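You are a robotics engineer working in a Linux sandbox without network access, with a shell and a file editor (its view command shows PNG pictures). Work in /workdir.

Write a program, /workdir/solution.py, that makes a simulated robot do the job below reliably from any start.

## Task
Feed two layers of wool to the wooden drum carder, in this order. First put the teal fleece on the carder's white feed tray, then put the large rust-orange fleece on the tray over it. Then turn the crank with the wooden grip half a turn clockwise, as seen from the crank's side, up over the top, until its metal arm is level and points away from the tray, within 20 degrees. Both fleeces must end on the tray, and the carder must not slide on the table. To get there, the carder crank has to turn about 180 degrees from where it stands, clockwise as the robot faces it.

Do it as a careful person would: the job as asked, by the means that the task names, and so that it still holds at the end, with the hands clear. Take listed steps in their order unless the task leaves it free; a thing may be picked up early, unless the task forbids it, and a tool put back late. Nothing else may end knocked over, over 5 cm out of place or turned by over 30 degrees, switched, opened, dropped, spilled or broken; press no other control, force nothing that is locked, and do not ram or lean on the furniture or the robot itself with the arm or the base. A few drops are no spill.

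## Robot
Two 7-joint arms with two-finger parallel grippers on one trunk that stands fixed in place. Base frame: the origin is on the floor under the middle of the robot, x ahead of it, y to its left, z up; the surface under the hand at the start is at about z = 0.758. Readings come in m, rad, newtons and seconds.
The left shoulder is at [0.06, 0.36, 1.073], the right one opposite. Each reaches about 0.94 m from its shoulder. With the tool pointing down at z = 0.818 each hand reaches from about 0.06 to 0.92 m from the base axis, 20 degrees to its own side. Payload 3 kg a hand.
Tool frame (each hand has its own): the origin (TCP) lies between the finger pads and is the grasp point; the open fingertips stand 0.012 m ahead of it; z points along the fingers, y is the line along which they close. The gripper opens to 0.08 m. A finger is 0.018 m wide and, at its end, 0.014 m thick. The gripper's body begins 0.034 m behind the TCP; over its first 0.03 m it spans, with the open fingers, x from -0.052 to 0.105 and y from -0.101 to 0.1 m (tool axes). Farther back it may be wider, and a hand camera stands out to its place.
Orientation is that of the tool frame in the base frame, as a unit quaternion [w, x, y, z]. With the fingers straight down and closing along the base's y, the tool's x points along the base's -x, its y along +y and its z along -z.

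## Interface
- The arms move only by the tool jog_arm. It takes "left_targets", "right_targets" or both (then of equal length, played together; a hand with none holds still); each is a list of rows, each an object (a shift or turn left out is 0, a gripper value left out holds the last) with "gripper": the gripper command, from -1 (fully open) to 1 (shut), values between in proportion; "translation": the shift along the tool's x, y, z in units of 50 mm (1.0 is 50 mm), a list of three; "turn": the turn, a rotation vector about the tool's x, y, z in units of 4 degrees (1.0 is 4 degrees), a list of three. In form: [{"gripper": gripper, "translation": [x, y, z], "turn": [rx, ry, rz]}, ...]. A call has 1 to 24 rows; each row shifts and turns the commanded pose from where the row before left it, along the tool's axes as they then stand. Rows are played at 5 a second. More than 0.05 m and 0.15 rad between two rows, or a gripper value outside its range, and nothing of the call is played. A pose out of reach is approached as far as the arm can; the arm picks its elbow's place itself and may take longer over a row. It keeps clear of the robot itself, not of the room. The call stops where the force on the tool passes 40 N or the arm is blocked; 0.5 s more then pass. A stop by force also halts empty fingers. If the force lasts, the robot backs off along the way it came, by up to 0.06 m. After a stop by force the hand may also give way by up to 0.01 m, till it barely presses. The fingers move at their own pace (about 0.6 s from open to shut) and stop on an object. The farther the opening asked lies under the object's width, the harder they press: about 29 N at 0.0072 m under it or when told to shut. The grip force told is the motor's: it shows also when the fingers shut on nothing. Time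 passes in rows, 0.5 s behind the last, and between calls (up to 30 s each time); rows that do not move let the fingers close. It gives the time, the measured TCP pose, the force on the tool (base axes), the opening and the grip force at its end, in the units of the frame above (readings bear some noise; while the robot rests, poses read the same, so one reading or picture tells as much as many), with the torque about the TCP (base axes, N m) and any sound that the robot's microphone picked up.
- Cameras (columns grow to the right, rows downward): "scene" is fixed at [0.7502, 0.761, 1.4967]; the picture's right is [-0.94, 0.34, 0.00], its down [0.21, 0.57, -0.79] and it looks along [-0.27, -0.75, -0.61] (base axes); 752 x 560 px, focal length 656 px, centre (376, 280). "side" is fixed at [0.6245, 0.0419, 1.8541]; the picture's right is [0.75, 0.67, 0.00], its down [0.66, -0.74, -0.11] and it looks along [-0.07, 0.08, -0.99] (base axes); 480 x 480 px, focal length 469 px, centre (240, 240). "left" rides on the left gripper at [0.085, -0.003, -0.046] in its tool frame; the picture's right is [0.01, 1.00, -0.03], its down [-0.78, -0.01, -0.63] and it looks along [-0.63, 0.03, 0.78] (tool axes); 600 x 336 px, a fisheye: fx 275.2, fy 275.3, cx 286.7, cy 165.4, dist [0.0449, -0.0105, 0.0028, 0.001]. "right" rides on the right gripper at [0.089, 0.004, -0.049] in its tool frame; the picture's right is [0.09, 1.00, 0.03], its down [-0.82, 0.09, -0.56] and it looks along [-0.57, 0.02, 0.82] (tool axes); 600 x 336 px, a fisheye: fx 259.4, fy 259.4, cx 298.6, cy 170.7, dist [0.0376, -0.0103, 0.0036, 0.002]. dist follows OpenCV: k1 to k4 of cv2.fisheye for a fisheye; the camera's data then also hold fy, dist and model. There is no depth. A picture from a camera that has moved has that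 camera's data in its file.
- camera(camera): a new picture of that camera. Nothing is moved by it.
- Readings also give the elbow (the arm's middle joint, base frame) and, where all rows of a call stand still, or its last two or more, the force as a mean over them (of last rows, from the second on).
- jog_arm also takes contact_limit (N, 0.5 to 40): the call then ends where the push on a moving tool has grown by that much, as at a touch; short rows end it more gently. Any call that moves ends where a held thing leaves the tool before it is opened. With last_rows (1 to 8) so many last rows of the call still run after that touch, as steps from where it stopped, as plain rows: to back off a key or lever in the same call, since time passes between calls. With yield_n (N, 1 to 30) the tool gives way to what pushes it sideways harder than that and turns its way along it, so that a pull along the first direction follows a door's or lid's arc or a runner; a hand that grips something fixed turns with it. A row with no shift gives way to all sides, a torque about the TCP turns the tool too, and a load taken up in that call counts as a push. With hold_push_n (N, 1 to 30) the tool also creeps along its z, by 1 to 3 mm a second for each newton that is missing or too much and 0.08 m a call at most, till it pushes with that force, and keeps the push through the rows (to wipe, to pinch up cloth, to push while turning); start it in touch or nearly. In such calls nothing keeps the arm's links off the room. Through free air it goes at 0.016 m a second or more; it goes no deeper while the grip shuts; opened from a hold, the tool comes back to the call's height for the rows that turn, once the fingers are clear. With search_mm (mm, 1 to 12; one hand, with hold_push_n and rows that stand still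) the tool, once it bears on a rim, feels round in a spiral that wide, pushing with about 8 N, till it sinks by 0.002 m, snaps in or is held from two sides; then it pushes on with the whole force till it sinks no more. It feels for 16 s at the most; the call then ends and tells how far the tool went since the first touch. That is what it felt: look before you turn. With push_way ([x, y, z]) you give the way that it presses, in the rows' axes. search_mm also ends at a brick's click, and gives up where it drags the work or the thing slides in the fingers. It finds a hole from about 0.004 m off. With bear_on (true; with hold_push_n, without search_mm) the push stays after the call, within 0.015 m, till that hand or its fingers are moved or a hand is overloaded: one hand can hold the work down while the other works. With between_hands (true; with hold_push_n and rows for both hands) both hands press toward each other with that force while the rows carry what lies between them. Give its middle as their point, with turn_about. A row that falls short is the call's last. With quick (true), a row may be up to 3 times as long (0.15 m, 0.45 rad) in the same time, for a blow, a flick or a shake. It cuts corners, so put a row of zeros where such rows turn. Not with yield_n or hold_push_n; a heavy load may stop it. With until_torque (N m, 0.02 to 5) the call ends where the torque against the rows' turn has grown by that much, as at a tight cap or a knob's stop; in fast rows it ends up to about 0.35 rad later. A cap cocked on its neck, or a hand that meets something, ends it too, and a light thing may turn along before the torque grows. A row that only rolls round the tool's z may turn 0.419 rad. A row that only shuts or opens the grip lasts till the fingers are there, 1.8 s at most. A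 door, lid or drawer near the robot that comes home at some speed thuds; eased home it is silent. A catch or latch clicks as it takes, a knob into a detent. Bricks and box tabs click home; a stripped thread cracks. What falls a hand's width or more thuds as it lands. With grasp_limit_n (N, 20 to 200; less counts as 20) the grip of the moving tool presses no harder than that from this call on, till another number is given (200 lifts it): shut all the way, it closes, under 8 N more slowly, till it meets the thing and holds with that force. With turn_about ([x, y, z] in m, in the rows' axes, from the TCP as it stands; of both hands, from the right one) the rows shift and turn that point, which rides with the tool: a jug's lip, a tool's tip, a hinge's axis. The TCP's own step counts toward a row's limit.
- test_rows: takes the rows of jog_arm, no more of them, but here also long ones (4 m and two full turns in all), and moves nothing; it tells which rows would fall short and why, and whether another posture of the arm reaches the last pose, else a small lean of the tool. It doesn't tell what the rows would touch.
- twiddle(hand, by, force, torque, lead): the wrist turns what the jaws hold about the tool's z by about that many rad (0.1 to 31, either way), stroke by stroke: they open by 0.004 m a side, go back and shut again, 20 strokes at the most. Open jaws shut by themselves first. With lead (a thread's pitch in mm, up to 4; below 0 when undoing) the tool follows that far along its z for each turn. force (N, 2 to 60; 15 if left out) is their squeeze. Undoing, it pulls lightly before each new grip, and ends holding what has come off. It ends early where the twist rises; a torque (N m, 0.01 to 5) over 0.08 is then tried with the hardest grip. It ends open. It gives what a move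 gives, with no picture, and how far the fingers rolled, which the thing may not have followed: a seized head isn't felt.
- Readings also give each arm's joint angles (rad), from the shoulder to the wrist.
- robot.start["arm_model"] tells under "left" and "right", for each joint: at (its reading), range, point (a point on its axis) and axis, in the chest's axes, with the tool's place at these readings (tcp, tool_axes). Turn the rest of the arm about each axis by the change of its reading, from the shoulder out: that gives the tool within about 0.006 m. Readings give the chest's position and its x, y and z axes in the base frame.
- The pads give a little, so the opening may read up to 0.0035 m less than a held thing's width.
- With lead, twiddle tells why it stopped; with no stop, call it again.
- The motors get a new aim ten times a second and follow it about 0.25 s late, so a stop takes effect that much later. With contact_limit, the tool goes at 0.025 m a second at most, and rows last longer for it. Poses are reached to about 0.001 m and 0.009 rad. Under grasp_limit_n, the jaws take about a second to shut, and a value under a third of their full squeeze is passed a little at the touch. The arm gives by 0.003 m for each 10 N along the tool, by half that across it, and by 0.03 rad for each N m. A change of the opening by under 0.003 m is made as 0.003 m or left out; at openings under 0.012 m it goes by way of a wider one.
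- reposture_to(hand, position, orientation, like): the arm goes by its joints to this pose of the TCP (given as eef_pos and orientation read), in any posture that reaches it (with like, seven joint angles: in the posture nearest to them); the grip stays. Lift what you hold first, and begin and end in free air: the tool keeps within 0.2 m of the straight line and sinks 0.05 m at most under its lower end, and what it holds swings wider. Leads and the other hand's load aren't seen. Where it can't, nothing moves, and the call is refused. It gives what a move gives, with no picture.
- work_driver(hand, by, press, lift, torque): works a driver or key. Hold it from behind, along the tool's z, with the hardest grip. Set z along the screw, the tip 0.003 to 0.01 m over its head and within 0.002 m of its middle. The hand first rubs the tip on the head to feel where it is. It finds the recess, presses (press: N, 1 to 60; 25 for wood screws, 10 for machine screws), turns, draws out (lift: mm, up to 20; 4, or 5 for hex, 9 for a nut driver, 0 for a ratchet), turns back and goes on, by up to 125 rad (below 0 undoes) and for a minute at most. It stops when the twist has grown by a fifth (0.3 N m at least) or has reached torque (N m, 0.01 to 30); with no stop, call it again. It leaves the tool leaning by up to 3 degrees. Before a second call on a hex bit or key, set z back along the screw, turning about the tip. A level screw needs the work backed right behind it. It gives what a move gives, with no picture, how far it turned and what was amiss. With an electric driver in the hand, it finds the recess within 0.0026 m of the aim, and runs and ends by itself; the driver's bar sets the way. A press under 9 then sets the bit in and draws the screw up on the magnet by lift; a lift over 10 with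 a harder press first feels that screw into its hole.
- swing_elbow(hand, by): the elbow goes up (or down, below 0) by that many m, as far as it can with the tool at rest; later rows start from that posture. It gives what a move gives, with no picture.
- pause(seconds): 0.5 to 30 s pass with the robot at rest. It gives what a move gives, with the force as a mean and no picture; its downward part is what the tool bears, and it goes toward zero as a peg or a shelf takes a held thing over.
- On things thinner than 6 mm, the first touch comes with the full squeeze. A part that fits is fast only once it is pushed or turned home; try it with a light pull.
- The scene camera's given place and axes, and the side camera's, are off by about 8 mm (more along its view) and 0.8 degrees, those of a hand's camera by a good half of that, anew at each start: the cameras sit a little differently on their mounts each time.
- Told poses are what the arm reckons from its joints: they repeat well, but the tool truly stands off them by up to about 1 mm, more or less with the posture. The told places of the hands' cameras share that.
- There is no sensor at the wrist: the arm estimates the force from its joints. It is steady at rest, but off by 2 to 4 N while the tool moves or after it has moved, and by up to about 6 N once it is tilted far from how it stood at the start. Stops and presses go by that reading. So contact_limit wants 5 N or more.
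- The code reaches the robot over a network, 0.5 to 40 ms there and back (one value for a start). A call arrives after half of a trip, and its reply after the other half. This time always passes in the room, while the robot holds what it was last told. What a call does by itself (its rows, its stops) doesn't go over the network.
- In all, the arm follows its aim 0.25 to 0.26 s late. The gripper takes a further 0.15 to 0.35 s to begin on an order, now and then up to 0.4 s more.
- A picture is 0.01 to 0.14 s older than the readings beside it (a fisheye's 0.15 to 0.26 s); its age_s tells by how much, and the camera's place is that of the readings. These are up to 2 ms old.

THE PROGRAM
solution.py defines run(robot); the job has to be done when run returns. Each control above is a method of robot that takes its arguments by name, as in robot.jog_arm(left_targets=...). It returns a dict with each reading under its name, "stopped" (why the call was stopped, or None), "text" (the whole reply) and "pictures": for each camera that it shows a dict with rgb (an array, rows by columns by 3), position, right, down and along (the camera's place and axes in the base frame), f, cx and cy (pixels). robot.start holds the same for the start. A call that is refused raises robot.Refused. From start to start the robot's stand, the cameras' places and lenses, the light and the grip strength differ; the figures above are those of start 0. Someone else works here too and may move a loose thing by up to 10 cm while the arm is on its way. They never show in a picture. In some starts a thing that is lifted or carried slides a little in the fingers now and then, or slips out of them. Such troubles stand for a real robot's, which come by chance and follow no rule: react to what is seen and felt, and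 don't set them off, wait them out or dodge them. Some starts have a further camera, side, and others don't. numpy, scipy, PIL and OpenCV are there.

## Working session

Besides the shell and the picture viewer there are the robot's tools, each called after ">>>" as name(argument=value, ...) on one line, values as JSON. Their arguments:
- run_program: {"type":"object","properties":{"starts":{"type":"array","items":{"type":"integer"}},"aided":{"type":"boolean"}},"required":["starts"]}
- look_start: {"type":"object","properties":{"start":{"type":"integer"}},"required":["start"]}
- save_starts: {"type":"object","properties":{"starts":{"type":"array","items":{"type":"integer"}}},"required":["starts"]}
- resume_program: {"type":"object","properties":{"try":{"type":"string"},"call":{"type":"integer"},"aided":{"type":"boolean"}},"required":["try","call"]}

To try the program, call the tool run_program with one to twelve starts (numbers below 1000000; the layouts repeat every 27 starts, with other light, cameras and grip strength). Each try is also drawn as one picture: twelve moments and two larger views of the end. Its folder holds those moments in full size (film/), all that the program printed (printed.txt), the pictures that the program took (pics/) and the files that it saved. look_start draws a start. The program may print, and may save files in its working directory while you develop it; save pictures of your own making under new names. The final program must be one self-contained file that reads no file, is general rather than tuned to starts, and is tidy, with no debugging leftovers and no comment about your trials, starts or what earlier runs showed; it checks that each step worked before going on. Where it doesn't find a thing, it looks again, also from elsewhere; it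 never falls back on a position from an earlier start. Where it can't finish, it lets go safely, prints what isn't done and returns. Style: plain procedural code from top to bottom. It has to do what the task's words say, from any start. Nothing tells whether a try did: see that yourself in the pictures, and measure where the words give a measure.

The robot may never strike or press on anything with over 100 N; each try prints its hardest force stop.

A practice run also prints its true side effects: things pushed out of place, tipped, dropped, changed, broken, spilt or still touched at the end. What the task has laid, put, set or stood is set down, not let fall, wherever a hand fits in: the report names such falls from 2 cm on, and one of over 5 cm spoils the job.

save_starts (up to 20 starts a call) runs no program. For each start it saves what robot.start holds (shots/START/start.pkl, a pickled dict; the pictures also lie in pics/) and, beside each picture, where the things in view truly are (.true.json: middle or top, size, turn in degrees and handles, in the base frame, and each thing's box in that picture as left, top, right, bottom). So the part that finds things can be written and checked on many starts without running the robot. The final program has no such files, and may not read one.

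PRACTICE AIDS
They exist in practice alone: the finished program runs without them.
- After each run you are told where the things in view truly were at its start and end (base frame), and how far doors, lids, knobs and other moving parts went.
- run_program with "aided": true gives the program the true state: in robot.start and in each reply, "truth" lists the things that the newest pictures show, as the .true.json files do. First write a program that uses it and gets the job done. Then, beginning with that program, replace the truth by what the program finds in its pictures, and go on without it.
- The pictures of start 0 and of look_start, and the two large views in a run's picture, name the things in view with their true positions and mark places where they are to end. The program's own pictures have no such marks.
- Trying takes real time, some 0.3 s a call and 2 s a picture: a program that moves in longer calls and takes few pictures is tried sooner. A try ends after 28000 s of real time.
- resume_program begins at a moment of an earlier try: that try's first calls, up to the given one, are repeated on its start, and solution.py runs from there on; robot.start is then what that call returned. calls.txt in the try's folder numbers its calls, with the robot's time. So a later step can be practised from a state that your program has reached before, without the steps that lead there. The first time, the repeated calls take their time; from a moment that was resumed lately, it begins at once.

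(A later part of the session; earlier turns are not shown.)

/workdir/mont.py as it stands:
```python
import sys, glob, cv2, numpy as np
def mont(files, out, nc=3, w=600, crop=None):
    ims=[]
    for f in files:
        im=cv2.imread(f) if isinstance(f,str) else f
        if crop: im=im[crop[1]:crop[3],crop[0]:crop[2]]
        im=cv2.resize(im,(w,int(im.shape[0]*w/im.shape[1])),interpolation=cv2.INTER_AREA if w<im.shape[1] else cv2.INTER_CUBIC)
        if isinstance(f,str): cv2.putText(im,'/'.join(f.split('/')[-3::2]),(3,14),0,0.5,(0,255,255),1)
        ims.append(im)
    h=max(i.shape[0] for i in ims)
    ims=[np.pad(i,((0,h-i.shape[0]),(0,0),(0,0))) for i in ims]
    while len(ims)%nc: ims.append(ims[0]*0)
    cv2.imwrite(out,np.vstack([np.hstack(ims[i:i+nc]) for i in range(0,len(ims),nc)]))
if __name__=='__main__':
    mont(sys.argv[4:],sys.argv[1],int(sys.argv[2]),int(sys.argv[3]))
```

>>> run_program(starts=[112,113,114,115,116,117,118,119,120,121,122,123])

```text
start 112: the program ran to its end; ended at 150 s after 110 calls; force stops 0; side effects: none; picture: runs/017_start112/film.png
truly, at the start (base frame, m): teal wool fleece middle [0.395, -0.125, 0.77], its own corners [[0.326, -0.05, 0.77], [0.34, -0.21, 0.77], [0.464, -0.199, 0.77], [0.451, -0.04, 0.77]], 100% lying open; carder feed tray top [0.793, 0.017, 0.866], turned -89.0 degrees; rust and gold wool fleece middle [0.391, 0.145, 0.77], its own corners [[0.296, 0.273, 0.77], [0.3, 0.015, 0.77], [0.486, 0.018, 0.77], [0.482, 0.276, 0.77]], 100% lying open; carder crank middle [0.657, -0.245, 0.902], turned to -130.0 degrees (shut 0.0, open 360.0); wooden crank grip middle [0.6, -0.186, 0.902], turned to -0.0 degrees (shut 0.0, open 360.0)
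truly, at the end (base frame, m): teal wool fleece middle [0.79, 0.031, 0.869], its own corners [[0.72, 0.105, 0.869], [0.735, -0.054, 0.868], [0.859, -0.043, 0.868], [0.844, 0.116, 0.869]], 100% lying open; carder feed tray top [0.793, 0.017, 0.866], turned -89.0 degrees; rust and gold wool fleece middle [0.788, 0.033, 0.881], its own corners [[0.695, 0.022, 0.869], [0.697, -0.057, 0.869], [0.882, -0.055, 0.87], [0.876, 0.008, 0.87]], 62% lying open; carder crank middle [0.658, -0.296, 0.902], turned to 50.1 degrees (shut 0.0, open 360.0); wooden crank grip middle [0.602, -0.356, 0.902], turned to -173.4 degrees (shut 0.0, open 360.0)
truly, parts that move: carder crank turns from 0 (shut) to 360 (open) degrees: -130 at the start, -130.8 to 50.1 on the way, 50.1 at the end; wooden crank grip turns from 0 (shut) to 360 (open) degrees: -0 at the start, -173.4 to 7.7 on the way, -173.4 at the end; small carding roller turns from 0 (shut) to 360 (open) degrees: 34.9 at the start, -13.4 to 35.1 on the way, -13.4 at the end; carding drum turns from 0 (shut) to 360 (open) degrees: -130 at the start, -130.8 to 50.1 on the way, 50.1 at the end; belt tension pulley turns from 0 (shut) to 360 (open) degrees: 185.2 at the start, -71.4 to 186.3 on the way, -71.4 at the end; idler pulley turns from 0 (shut) to 360 (open) degrees: 124.7 at the start, -48.1 to 125.5 on the way, -48.1 at the end
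Both fleeces are on the tray and the crank has made half a turn.

start 113: the program ran to its end; ended at 157 s after 110 calls; force stops 0; side effects: none; picture: runs/017_start113/film.png
truly, at the start (base frame, m): teal wool fleece middle [0.37, -0.095, 0.763], its own corners [[0.3, -0.021, 0.763], [0.316, -0.181, 0.763], [0.44, -0.169, 0.763], [0.425, -0.009, 0.763]], 100% lying open; carder feed tray top [0.766, 0.051, 0.859], turned -88.0 degrees; rust and gold wool fleece middle [0.363, 0.175, 0.763], its own corners [[0.267, 0.301, 0.763], [0.273, 0.043, 0.763], [0.459, 0.048, 0.763], [0.453, 0.306, 0.763]], 100% lying open; carder crank middle [0.634, -0.212, 0.896], turned to -130.0 degrees (shut 0.0, open 360.0); small carding roller middle [0.811, -0.078, 0.906], turned to 34.9 degrees (shut 0.0, open 360.0); wooden crank grip middle [0.575, -0.155, 0.896], turned to -0.0 degrees (shut 0.0, open 360.0); drum carder middle [0.78, -0.094, 0.878], turned -88.0 degrees
truly, at the end (base frame, m): teal wool fleece middle [0.763, 0.076, 0.864], its own corners [[0.692, 0.142, 0.862], [0.714, 0.044, 0.861], [0.83, 0.048, 0.862], [0.815, 0.157, 0.862]], 87% lying open; carder feed tray top [0.766, 0.051, 0.859], turned -88.0 degrees; rust and gold wool fleece middle [0.763, 0.065, 0.873], its own corners [[0.72, 0.073, 0.869], [0.676, -0.021, 0.862], [0.859, -0.014, 0.862], [0.852, 0.036, 0.867]], 57% lying open; carder crank middle [0.635, -0.264, 0.895], turned to 50.8 degrees (shut 0.0, open 360.0); wooden crank grip middle [0.58, -0.325, 0.895], turned to -179.2 degrees (shut 0.0, open 360.0)
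truly, parts that move: carder crank turns from 0 (shut) to 360 (open) degrees: -130 at the start, -130.1 to 50.8 on the way, 50.8 at the end; small carding roller turns from 0 (shut) to 360 (open) degrees: 34.9 at the start, -13.6 to 34.9 on the way, -13.6 at the end; wooden crank grip turns from 0 (shut) to 360 (open) degrees: -0 at the start, -179.2 to 1.1 on the way, -179.2 at the end; carding drum turns from 0 (shut) to 360 (open) degrees: -130 at the start, -130.1 to 50.8 on the way, 50.8 at the end; idler pulley turns from 0 (shut) to 360 (open) degrees: 124.7 at the start, -48.7 to 124.8 on the way, -48.7 at the end
Both fleeces are on the tray and the crank has made half a turn.

start 114: the program ran to its end; ended at 157 s after 110 calls; force stops 0; side effects: none; picture: runs/017_start114/film.png
truly, at the start (base frame, m): teal wool fleece middle [0.342, -0.152, 0.768], its own corners [[0.281, -0.072, 0.768], [0.279, -0.232, 0.768], [0.404, -0.233, 0.768], [0.406, -0.073, 0.768]], 100% lying open; carder feed tray top [0.752, -0.049, 0.864], turned -95.0 degrees; rust and gold wool fleece middle [0.364, 0.117, 0.768], its own corners [[0.281, 0.253, 0.768], [0.261, -0.004, 0.768], [0.446, -0.019, 0.768], [0.467, 0.238, 0.768]], 100% lying open; carder crank middle [0.592, -0.297, 0.901], turned to -130.0 degrees (shut 0.0, open 360.0); wooden crank grip middle [0.54, -0.233, 0.901], turned to -0.0 degrees (shut 0.0, open 360.0); carding drum middle [0.73, -0.333, 0.9], turned to -130.0 degrees (shut 0.0, open 360.0)
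truly, at the end (base frame, m): teal wool fleece middle [0.753, -0.025, 0.867], its own corners [[0.683, 0.047, 0.867], [0.7, -0.111, 0.867], [0.824, -0.098, 0.867], [0.807, 0.06, 0.867]], 100% lying open; carder feed tray top [0.752, -0.049, 0.864], turned -95.0 degrees; rust and gold wool fleece middle [0.748, -0.023, 0.879], its own corners [[0.656, -0.026, 0.867], [0.649, -0.113, 0.867], [0.834, -0.125, 0.868], [0.838, -0.03, 0.868]], 66% lying open; carder crank middle [0.588, -0.348, 0.901], turned to 50.3 degrees (shut 0.0, open 360.0); wooden crank grip middle [0.527, -0.403, 0.9], turned to -177.0 degrees (shut 0.0, open 360.0); doffer pin middle [0.621, -0.729, 0.775], turned 8.0 degrees
truly, parts that move: carder crank turns from 0 (shut) to 360 (open) degrees: -130 at the start, -130.2 to 50.3 on the way, 50.3 at the end; wooden crank grip turns from 0 (shut) to 360 (open) degrees: -0 at the start, -177 to 2.4 on the way, -177 at the end; carding drum turns from 0 (shut) to 360 (open) degrees: -130 at the start, -130.2 to 50.3 on the way, 50.3 at the end; small carding roller turns from 0 (shut) to 360 (open) degrees: 34.9 at the start, -13.5 to 34.9 on the way, -13.5 at the end; belt tension pulley turns from 0 (shut) to 360 (open) degrees: 185.2 at the start, -71.7 to 185.4 on the way, -71.7 at the end; idler pulley turns from 0 (shut) to 360 (open) degrees: 124.7 at the start, -48.3 to 124.8 on the way, -48.3 at the end
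Both fleeces are on the tray and the crank has made half a turn.

start 115: the program ran to its end; ended at 155 s after 110 calls; force stops 0; side effects: none; picture: runs/017_start115/film.png
truly, at the start (base frame, m): teal wool fleece middle [0.358, -0.209, 0.768], its own corners [[0.297, -0.127, 0.768], [0.293, -0.287, 0.768], [0.418, -0.29, 0.768], [0.422, -0.13, 0.768]], 100% lying open; carder feed tray top [0.769, -0.112, 0.864], turned -95.0 degrees; rust and gold wool fleece middle [0.383, 0.06, 0.768], its own corners [[0.303, 0.197, 0.768], [0.278, -0.06, 0.768], [0.464, -0.077, 0.768], [0.488, 0.18, 0.768]], 100% lying open; carder crank middle [0.605, -0.357, 0.9], turned to -130.0 degrees (shut 0.0, open 360.0); wooden crank grip middle [0.554, -0.293, 0.9], turned to -0.0 degrees (shut 0.0, open 360.0)
truly, at the end (base frame, m): teal wool fleece middle [0.769, -0.095, 0.868], its own corners [[0.708, -0.021, 0.866], [0.71, -0.124, 0.866], [0.829, -0.127, 0.866], [0.833, -0.023, 0.866]], 86% lying open; carder feed tray top [0.769, -0.112, 0.864], turned -95.0 degrees; rust and gold wool fleece middle [0.77, -0.094, 0.878], its own corners [[0.712, -0.062, 0.872], [0.687, -0.193, 0.866], [0.861, -0.177, 0.866], [0.826, -0.074, 0.872]], 62% lying open; carder crank middle [0.6, -0.408, 0.9], turned to 50.4 degrees (shut 0.0, open 360.0); wooden crank grip middle [0.538, -0.462, 0.9], turned to -178.8 degrees (shut 0.0, open 360.0); doffer pin middle [0.599, -0.794, 0.774], turned -1.0 degrees
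truly, parts that move: carder crank turns from 0 (shut) to 360 (open) degrees: -130 at the start, -130.7 to 50.4 on the way, 50.4 at the end; wooden crank grip turns from 0 (shut) to 360 (open) degrees: -0 at the start, -178.8 to 1.4 on the way, -178.8 at the end; small carding roller turns from 0 (shut) to 360 (open) degrees: 34.9 at the start, -13.5 to 35.1 on the way, -13.5 at the end; carding drum turns from 0 (shut) to 360 (open) degrees: -130 at the start, -130.7 to 50.4 on the way, 50.4 at the end; idler pulley turns from 0 (shut) to 360 (open) degrees: 124.7 at the start, -48.4 to 125.3 on the way, -48.4 at the end
Both fleeces are on the tray and the crank has made half a turn.

start 116: the program ran to its end; ended at 159 s after 110 calls; force stops 0; side effects: none; picture: runs/017_start116/film.png
truly, at the start (base frame, m): teal wool fleece middle [0.384, -0.048, 0.771], its own corners [[0.308, 0.019, 0.771], [0.337, -0.138, 0.771], [0.46, -0.116, 0.771], [0.431, 0.042, 0.771]], 100% lying open; carder feed tray top [0.767, 0.13, 0.867], turned -84.0 degrees; rust and gold wool fleece middle [0.354, 0.22, 0.771], its own corners [[0.247, 0.338, 0.771], [0.276, 0.081, 0.771], [0.461, 0.102, 0.771], [0.432, 0.359, 0.771]], 100% lying open; carder crank middle [0.657, -0.143, 0.903], turned to -130.0 degrees (shut 0.0, open 360.0); wooden crank grip middle [0.594, -0.09, 0.903], turned to -0.0 degrees (shut 0.0, open 360.0); small carding roller middle [0.822, 0.006, 0.914], turned to 34.9 degrees (shut 0.0, open 360.0); carding drum middle [0.799, -0.152, 0.902], turned to -130.0 degrees (shut 0.0, open 360.0); drum carder middle [0.793, -0.013, 0.886], turned -84.0 degrees
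truly, at the end (base frame, m): teal wool fleece middle [0.762, 0.136, 0.869], its own corners [[0.68, 0.195, 0.869], [0.725, 0.042, 0.869], [0.844, 0.077, 0.869], [0.799, 0.23, 0.869]], 100% lying open; carder feed tray top [0.767, 0.13, 0.867], turned -84.0 degrees; rust and gold wool fleece middle [0.758, 0.151, 0.883], its own corners [[0.724, 0.153, 0.875], [0.685, 0.048, 0.869], [0.868, 0.081, 0.871], [0.838, 0.168, 0.873]], 60% lying open; carder crank middle [0.662, -0.194, 0.902], turned to 52.4 degrees (shut 0.0, open 360.0); plum wool fleece middle [0.758, 0.477, 0.771], its own corners [[0.694, 0.555, 0.771], [0.698, 0.395, 0.771], [0.822, 0.398, 0.771], [0.819, 0.558, 0.771]], 100% lying open
truly, parts that move: carder crank turns from 0 (shut) to 360 (open) degrees: -130 at the start, -130 to 52.4 on the way, 52.4 at the end; wooden crank grip turns from 0 (shut) to 360 (open) degrees: -0 at the start, -179.9 to 1.2 on the way, -179.9 at the end; small carding roller turns from 0 (shut) to 360 (open) degrees: 34.9 at the start, -14 to 34.9 on the way, -14 at the end; carding drum turns from 0 (shut) to 360 (open) degrees: -130 at the start, -130 to 52.4 on the way, 52.4 at the end; idler pulley turns from 0 (shut) to 360 (open) degrees: 124.7 at the start, -50.2 to 124.7 on the way, -50.2 at the end
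Both fleeces are on the tray and the crank has made half a turn.

start 117: the program ran to its end; ended at 157 s after 110 calls; force stops 0; side effects: none; picture: runs/017_start117/film.png
truly, at the start (base frame, m): teal wool fleece middle [0.37, -0.192, 0.77], its own corners [[0.309, -0.111, 0.77], [0.306, -0.271, 0.77], [0.431, -0.273, 0.77], [0.434, -0.113, 0.77]], 100% lying open; carder feed tray top [0.781, -0.092, 0.866], turned -95.0 degrees; rust and gold wool fleece middle [0.394, 0.077, 0.77], its own corners [[0.313, 0.214, 0.77], [0.29, -0.043, 0.77], [0.475, -0.059, 0.77], [0.498, 0.198, 0.77]], 100% lying open; carder crank middle [0.619, -0.338, 0.902], turned to -130.0 degrees (shut 0.0, open 360.0); wooden crank grip middle [0.567, -0.274, 0.902], turned to -0.0 degrees (shut 0.0, open 360.0); small carding roller middle [0.811, -0.225, 0.913], turned to 34.9 degrees (shut 0.0, open 360.0)
truly, at the end (base frame, m): teal wool fleece middle [0.776, -0.078, 0.869], its own corners [[0.698, -0.013, 0.869], [0.731, -0.167, 0.868], [0.853, -0.144, 0.868], [0.821, 0.013, 0.869]], 100% lying open; carder feed tray top [0.781, -0.092, 0.866], turned -95.0 degrees; rust and gold wool fleece middle [0.788, -0.076, 0.882], its own corners [[0.698, -0.062, 0.875], [0.687, -0.161, 0.869], [0.871, -0.175, 0.869], [0.877, -0.097, 0.869]], 63% lying open; carder crank middle [0.614, -0.39, 0.902], turned to 50.6 degrees (shut 0.0, open 360.0); wooden crank grip middle [0.552, -0.444, 0.902], turned to -178.5 degrees (shut 0.0, open 360.0); doffer pin middle [0.632, -0.764, 0.777], turned -23.0 degrees
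truly, parts that move: carder crank turns from 0 (shut) to 360 (open) degrees: -130 at the start, -130.2 to 50.7 on the way, 50.6 at the end; wooden crank grip turns from 0 (shut) to 360 (open) degrees: -0 at the start, -178.6 to 1.5 on the way, -178.5 at the end; small carding roller turns from 0 (shut) to 360 (open) degrees: 34.9 at the start, -13.6 to 34.9 on the way, -13.6 at the end; carding drum turns from 0 (shut) to 360 (open) degrees: -130 at the start, -130.2 to 50.7 on the way, 50.6 at the end; idler pulley turns from 0 (shut) to 360 (open) degrees: 124.7 at the start, -48.6 to 124.8 on the way, -48.5 at the end
Both fleeces are on the tray and the crank has made half a turn.

start 118: the program ran to its end; ended at 163 s after 110 calls; force stops 0; side effects: none; picture: runs/017_start118/film.png
truly, at the start (base frame, m): teal wool fleece middle [0.46, -0.095, 0.758], its own corners [[0.391, -0.021, 0.758], [0.404, -0.18, 0.758], [0.529, -0.17, 0.758], [0.516, -0.01, 0.758]], 100% lying open; carder feed tray top [0.858, 0.044, 0.853], turned -89.0 degrees; rust and gold wool fleece middle [0.457, 0.175, 0.758], its own corners [[0.362, 0.303, 0.758], [0.365, 0.045, 0.758], [0.551, 0.047, 0.758], [0.548, 0.305, 0.758]], 100% lying open; carder crank middle [0.722, -0.216, 0.89], turned to -130.0 degrees (shut 0.0, open 360.0); wooden crank grip middle [0.664, -0.158, 0.89], turned to -0.0 degrees (shut 0.0, open 360.0); carding drum middle [0.862, -0.24, 0.889], turned to -130.0 degrees (shut 0.0, open 360.0)
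truly, at the end (base frame, m): teal wool fleece middle [0.856, 0.056, 0.856], its own corners [[0.783, 0.126, 0.856], [0.807, -0.031, 0.856], [0.929, -0.015, 0.856], [0.906, 0.143, 0.857]], 100% lying open; carder feed tray top [0.858, 0.044, 0.853], turned -89.0 degrees; rust and gold wool fleece middle [0.86, 0.061, 0.869], its own corners [[0.786, 0.062, 0.861], [0.774, -0.031, 0.856], [0.956, -0.013, 0.856], [0.949, 0.049, 0.856]], 56% lying open; carder crank middle [0.722, -0.268, 0.89], turned to 50.5 degrees (shut 0.0, open 360.0)
truly, parts that move: carder crank turns from 0 (shut) to 360 (open) degrees: -130 at the start, -130 to 50.5 on the way, 50.5 at the end; wooden crank grip turns from 0 (shut) to 360 (open) degrees: -0 at the start, -179.8 to 0.2 on the way, -179.8 at the end; carding drum turns from 0 (shut) to 360 (open) degrees: -130 at the start, -130 to 50.5 on the way, 50.5 at the end; small carding roller turns from 0 (shut) to 360 (open) degrees: 34.9 at the start, -13.6 to 34.9 on the way, -13.6 at the end; idler pulley turns from 0 (shut) to 360 (open) degrees: 124.7 at the start, -48.5 to 124.7 on the way, -48.5 at the end
Both fleeces are on the tray and the crank has made half a turn.

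start 119: the program ran to its end; ended at 159 s after 110 calls; force stops 0; side effects: none; picture: runs/017_start119/film.png
truly, at the start (base frame, m): teal wool fleece middle [0.401, -0.103, 0.765], its own corners [[0.326, -0.035, 0.765], [0.353, -0.193, 0.765], [0.477, -0.171, 0.765], [0.449, -0.014, 0.765]], 100% lying open; carder feed tray top [0.785, 0.072, 0.861], turned -84.0 degrees; rust and gold wool fleece middle [0.373, 0.165, 0.765], its own corners [[0.267, 0.284, 0.765], [0.294, 0.027, 0.765], [0.479, 0.046, 0.765], [0.452, 0.303, 0.765]], 100% lying open; carder crank middle [0.673, -0.2, 0.897], turned to -130.0 degrees (shut 0.0, open 360.0); wooden crank grip middle [0.61, -0.147, 0.897], turned to -0.0 degrees (shut 0.0, open 360.0); carding drum middle [0.815, -0.21, 0.896], turned to -130.0 degrees (shut 0.0, open 360.0)
truly, at the end (base frame, m): teal wool fleece middle [0.779, 0.087, 0.864], its own corners [[0.7, 0.15, 0.863], [0.738, -0.005, 0.863], [0.859, 0.026, 0.863], [0.82, 0.18, 0.865]], 100% lying open; carder feed tray top [0.785, 0.072, 0.861], turned -84.0 degrees; rust and gold wool fleece middle [0.777, 0.087, 0.875], its own corners [[0.744, 0.088, 0.868], [0.698, -0.011, 0.863], [0.881, 0.013, 0.863], [0.867, 0.082, 0.864]], 61% lying open; carder crank middle [0.678, -0.251, 0.897], turned to 50.6 degrees (shut 0.0, open 360.0); plum wool fleece middle [0.779, 0.419, 0.765], its own corners [[0.715, 0.498, 0.765], [0.718, 0.338, 0.765], [0.843, 0.34, 0.765], [0.84, 0.5, 0.765]], 100% lying open
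truly, parts that move: carder crank turns from 0 (shut) to 360 (open) degrees: -130 at the start, -131.7 to 50.6 on the way, 50.6 at the end; wooden crank grip turns from 0 (shut) to 360 (open) degrees: -0 at the start, -174.2 to 8 on the way, -174.2 at the end; carding drum turns from 0 (shut) to 360 (open) degrees: -130 at the start, -131.7 to 50.6 on the way, 50.6 at the end; small carding roller turns from 0 (shut) to 360 (open) degrees: 34.9 at the start, -13.6 to 35.3 on the way, -13.6 at the end; belt tension pulley turns from 0 (shut) to 360 (open) degrees: 185.2 at the start, -72.1 to 187.6 on the way, -72.1 at the end; idler pulley turns from 0 (shut) to 360 (open) degrees: 124.7 at the start, -48.6 to 126.3 on the way, -48.6 at the end
Both fleeces are on the tray and the crank has made half a turn.

start 120: the program ran to its end; ended at 157 s after 110 calls; force stops 0; side effects: none; picture: runs/017_start120/film.png
truly, at the start (base frame, m): teal wool fleece middle [0.346, -0.109, 0.759], its own corners [[0.278, -0.034, 0.759], [0.288, -0.193, 0.759], [0.413, -0.185, 0.759], [0.403, -0.026, 0.759]], 100% lying open; carder feed tray top [0.746, 0.024, 0.855], turned -90.0 degrees; rust and gold wool fleece middle [0.347, 0.161, 0.759], its own corners [[0.255, 0.29, 0.759], [0.253, 0.032, 0.759], [0.439, 0.031, 0.759], [0.441, 0.289, 0.759]], 100% lying open; carder crank middle [0.605, -0.235, 0.891], turned to -130.0 degrees (shut 0.0, open 360.0); wooden crank grip middle [0.549, -0.175, 0.891], turned to -0.0 degrees (shut 0.0, open 360.0); small carding roller middle [0.787, -0.106, 0.902], turned to 34.9 degrees (shut 0.0, open 360.0); drum carder middle [0.755, -0.121, 0.874], turned -90.0 degrees; carding drum middle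 [0.746, -0.26, 0.891], turned to -130.0 degrees (shut 0.0, open 360.0); plum wool fleece middle [0.778, 0.368, 0.759], its own corners [[0.723, 0.454, 0.759], [0.708, 0.295, 0.759], [0.833, 0.283, 0.759], [0.848, 0.442, 0.759]], 100% lying open
truly, at the end (base frame, m): teal wool fleece middle [0.742, 0.039, 0.858], its own corners [[0.675, 0.116, 0.858], [0.684, -0.044, 0.857], [0.808, -0.038, 0.857], [0.799, 0.122, 0.858]], 100% lying open; carder feed tray top [0.746, 0.024, 0.855], turned -90.0 degrees; rust and gold wool fleece middle [0.742, 0.036, 0.872], its own corners [[0.681, 0.061, 0.863], [0.649, -0.053, 0.857], [0.834, -0.053, 0.858], [0.833, 0.013, 0.858]], 61% lying open; carder crank middle [0.605, -0.286, 0.891], turned to 52.0 degrees (shut 0.0, open 360.0); wooden crank grip middle [0.548, -0.345, 0.888], turned to -181.2 degrees (shut 0.0, open 360.0); doffer pin middle [0.649, -0.689, 0.765], turned 27.0 degrees
truly, parts that move: carder crank turns from 0 (shut) to 360 (open) degrees: -130 at the start, -130 to 52 on the way, 52 at the end; wooden crank grip turns from 0 (shut) to 360 (open) degrees: -0 at the start, -181.2 to -0 on the way, -181.2 at the end; small carding roller turns from 0 (shut) to 360 (open) degrees: 34.9 at the start, -13.9 to 34.9 on the way, -13.9 at the end; carding drum turns from 0 (shut) to 360 (open) degrees: -130 at the start, -130 to 52 on the way, 52 at the end; idler pulley turns from 0 (shut) to 360 (open) degrees: 124.7 at the start, -49.9 to 124.7 on the way, -49.9 at the end
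Both fleeces are on the tray and the crank has made half a turn.

start 121: the program ran to its end; ended at 153 s after 110 calls; force stops 0; side effects: none; picture: runs/017_start121/film.png
truly, at the start (base frame, m): teal wool fleece middle [0.358, -0.053, 0.755], its own corners [[0.286, 0.018, 0.755], [0.307, -0.141, 0.755], [0.431, -0.124, 0.755], [0.41, 0.034, 0.755]], 100% lying open; carder feed tray top [0.75, 0.105, 0.851], turned -87.0 degrees; rust and gold wool fleece middle [0.342, 0.216, 0.755], its own corners [[0.242, 0.34, 0.755], [0.257, 0.082, 0.755], [0.443, 0.093, 0.755], [0.428, 0.351, 0.755]], 100% lying open; carder crank middle [0.626, -0.162, 0.887], turned to -130.0 degrees (shut 0.0, open 360.0); wooden crank grip middle [0.565, -0.106, 0.887], turned to -0.0 degrees (shut 0.0, open 360.0); small carding roller middle [0.799, -0.022, 0.898], turned to 34.9 degrees (shut 0.0, open 360.0); carding drum middle [0.767, -0.178, 0.887], turned to -130.0 degrees (shut 0.0, open 360.0); drum carder middle [0.768, -0.039, 0.87], turned -87.0 degrees; idler pulley middle [0.912, -0.265, 0.887], turned to 124.7 degrees (shut 0.0, open 360.0); white packing brush middle [0.706, -0.411, 0.779], turned -15.0 degrees
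truly, at the end (base frame, m): teal wool fleece middle [0.747, 0.119, 0.854], its own corners [[0.674, 0.19, 0.854], [0.697, 0.032, 0.853], [0.82, 0.048, 0.853], [0.798, 0.206, 0.854]], 100% lying open; carder feed tray top [0.75, 0.105, 0.851], turned -87.0 degrees; rust and gold wool fleece middle [0.745, 0.121, 0.866], its own corners [[0.653, 0.098, 0.854], [0.659, 0.026, 0.854], [0.844, 0.038, 0.855], [0.837, 0.108, 0.854]], 62% lying open; carder crank middle [0.629, -0.213, 0.887], turned to 51.0 degrees (shut 0.0, open 360.0); plum wool fleece middle [0.759, 0.452, 0.755], its own corners [[0.699, 0.533, 0.755], [0.694, 0.373, 0.755], [0.819, 0.37, 0.755], [0.824, 0.53, 0.755]], 100% lying open
truly, parts that move: carder crank turns from 0 (shut) to 360 (open) degrees: -130 at the start, -131.4 to 51 on the way, 51 at the end; wooden crank grip turns from 0 (shut) to 360 (open) degrees: -0 at the start, -174.1 to 8.2 on the way, -173.3 at the end; small carding roller turns from 0 (shut) to 360 (open) degrees: 34.9 at the start, -13.7 to 35.2 on the way, -13.7 at the end; carding drum turns from 0 (shut) to 360 (open) degrees: -130 at the start, -131.4 to 51 on the way, 51 at the end; idler pulley turns from 0 (shut) to 360 (open) degrees: 124.7 at the start, -48.9 to 126 on the way, -48.9 at the end
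Both fleeces are on the tray and the crank has made half a turn.

start 122: the program ran to its end; ended at 159 s after 110 calls; force stops 0; side effects: none; picture: runs/017_start122/film.png
truly, at the start (base frame, m): teal wool fleece middle [0.384, -0.053, 0.753], its own corners [[0.317, 0.023, 0.753], [0.326, -0.136, 0.753], [0.451, -0.129, 0.753], [0.441, 0.031, 0.753]], 100% lying open; carder feed tray top [0.785, 0.078, 0.849], turned -91.0 degrees; rust and gold wool fleece middle [0.387, 0.217, 0.753], its own corners [[0.295, 0.347, 0.753], [0.292, 0.089, 0.753], [0.478, 0.087, 0.753], [0.481, 0.345, 0.753]], 100% lying open; carder crank middle [0.643, -0.18, 0.885], turned to -130.0 degrees (shut 0.0, open 360.0); wooden crank grip middle [0.587, -0.12, 0.885], turned to -0.0 degrees (shut 0.0, open 360.0); small carding roller middle [0.825, -0.052, 0.896], turned to 34.9 degrees (shut 0.0, open 360.0); carding drum middle [0.783, -0.206, 0.885], turned to -130.0 degrees (shut 0.0, open 360.0); drum carder middle [0.794, -0.067, 0.868], turned -91.0 degrees; plum wool fleece middle [0.819, 0.423, 0.753], its own corners [[0.764, 0.509, 0.753], [0.749, 0.349, 0.753], [0.873, 0.337, 0.753], [0.889, 0.496, 0.753]], 100% lying open
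truly, at the end (base frame, m): teal wool fleece middle [0.783, 0.099, 0.852], its own corners [[0.713, 0.172, 0.851], [0.731, 0.013, 0.851], [0.854, 0.027, 0.851], [0.836, 0.185, 0.854]], 100% lying open; carder feed tray top [0.785, 0.078, 0.849], turned -91.0 degrees; rust and gold wool fleece middle [0.777, 0.094, 0.864], its own corners [[0.723, 0.101, 0.856], [0.687, 0.005, 0.854], [0.872, 0.007, 0.852], [0.867, 0.09, 0.854]], 61% lying open; carder crank middle [0.642, -0.231, 0.885], turned to 50.4 degrees (shut 0.0, open 360.0); doffer pin middle [0.647, -0.651, 0.759], turned -12.0 degrees
truly, parts that move: carder crank turns from 0 (shut) to 360 (open) degrees: -130 at the start, -130.7 to 50.4 on the way, 50.4 at the end; wooden crank grip turns from 0 (shut) to 360 (open) degrees: -0 at the start, -174 to 7.6 on the way, -174 at the end; small carding roller turns from 0 (shut) to 360 (open) degrees: 34.9 at the start, -13.5 to 35 on the way, -13.5 at the end; carding drum turns from 0 (shut) to 360 (open) degrees: -130 at the start, -130.7 to 50.4 on the way, 50.4 at the end; idler pulley turns from 0 (shut) to 360 (open) degrees: 124.7 at the start, -48.4 to 125.3 on the way, -48.4 at the end
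Both fleeces are on the tray and the crank has made half a turn.

start 123: the program ran to its end; ended at 166 s after 110 calls; force stops 0; side effects: none; picture: runs/017_start123/film.png
truly, at the start (base frame, m): teal wool fleece middle [0.381, 0.012, 0.771], its own corners [[0.32, 0.094, 0.771], [0.316, -0.066, 0.771], [0.441, -0.069, 0.771], [0.445, 0.09, 0.771]], 100% lying open; carder feed tray top [0.792, 0.108, 0.867], turned -95.0 degrees; rust and gold wool fleece middle [0.406, 0.281, 0.771], its own corners [[0.326, 0.418, 0.771], [0.302, 0.161, 0.771], [0.487, 0.144, 0.771], [0.511, 0.4, 0.771]], 100% lying open; carder crank middle [0.628, -0.136, 0.904], turned to -130.0 degrees (shut 0.0, open 360.0); wooden crank grip middle [0.577, -0.072, 0.904], turned to -0.0 degrees (shut 0.0, open 360.0); carding drum middle [0.766, -0.174, 0.903], turned to -130.0 degrees (shut 0.0, open 360.0); small carding roller middle [0.821, -0.025, 0.914], turned to 34.9 degrees (shut 0.0, open 360.0); drum carder middle [0.788, -0.037, 0.886], turned -95.0 degrees
truly, at the end (base frame, m): teal wool fleece middle [0.787, 0.128, 0.872], its own corners [[0.721, 0.196, 0.87], [0.73, 0.109, 0.87], [0.85, 0.101, 0.87], [0.845, 0.202, 0.87]], 82% lying open; carder feed tray top [0.792, 0.108, 0.867], turned -95.0 degrees; rust and gold wool fleece middle [0.792, 0.13, 0.882], its own corners [[0.754, 0.164, 0.875], [0.705, 0.033, 0.87], [0.883, 0.037, 0.87], [0.879, 0.125, 0.87]], 64% lying open; carder crank middle [0.623, -0.188, 0.903], turned to 50.5 degrees (shut 0.0, open 360.0); doffer pin middle [0.612, -0.599, 0.778], turned -22.0 degrees; wire flick brush middle [0.577, -0.715, 0.782], turned -17.0 degrees
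truly, parts that move: carder crank turns from 0 (shut) to 360 (open) degrees: -130 at the start, -130.9 to 50.9 on the way, 50.5 at the end; wooden crank grip turns from 0 (shut) to 360 (open) degrees: -0 at the start, -174.2 to 7.6 on the way, -173.7 at the end; carding drum turns from 0 (shut) to 360 (open) degrees: -130 at the start, -130.9 to 50.9 on the way, 50.5 at the end; small carding roller turns from 0 (shut) to 360 (open) degrees: 34.9 at the start, -13.7 to 35.1 on the way, -13.5 at the end; idler pulley turns from 0 (shut) to 360 (open) degrees: 124.7 at the start, -48.9 to 125.5 on the way, -48.4 at the end
Both fleeces are on the tray and the crank has made half a turn.
```

View /workdir/runs/017_start113/film.png

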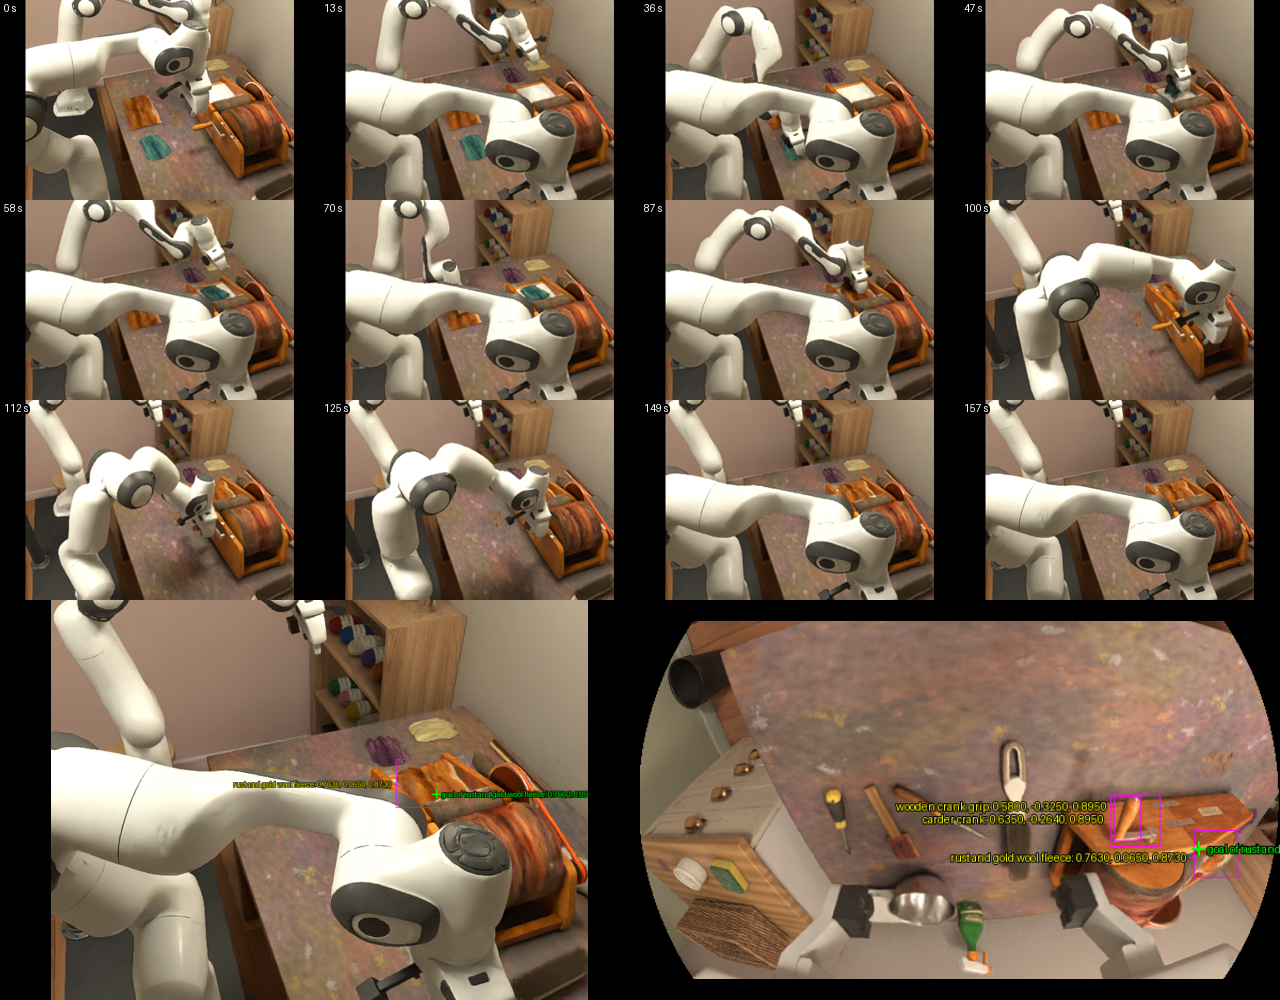

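```bash
cd /workdir && cat > ends.py <<'E'
import sys,glob,cv2
from mont import mont
ims=[]
for r in sys.argv[1:]:
    im=cv2.imread(sorted(glob.glob(r+'/pics/*left.png'))[-1])[20:320,110:470].copy()
    cv2.putText(im,r.split('start')[-1],(5,22),0,0.8,(255,255,255),2); ims.append(im)
mont(ims,'v/a.png',4,360)
E
python3 ends.py runs/017*
```

```text
(no output)
```

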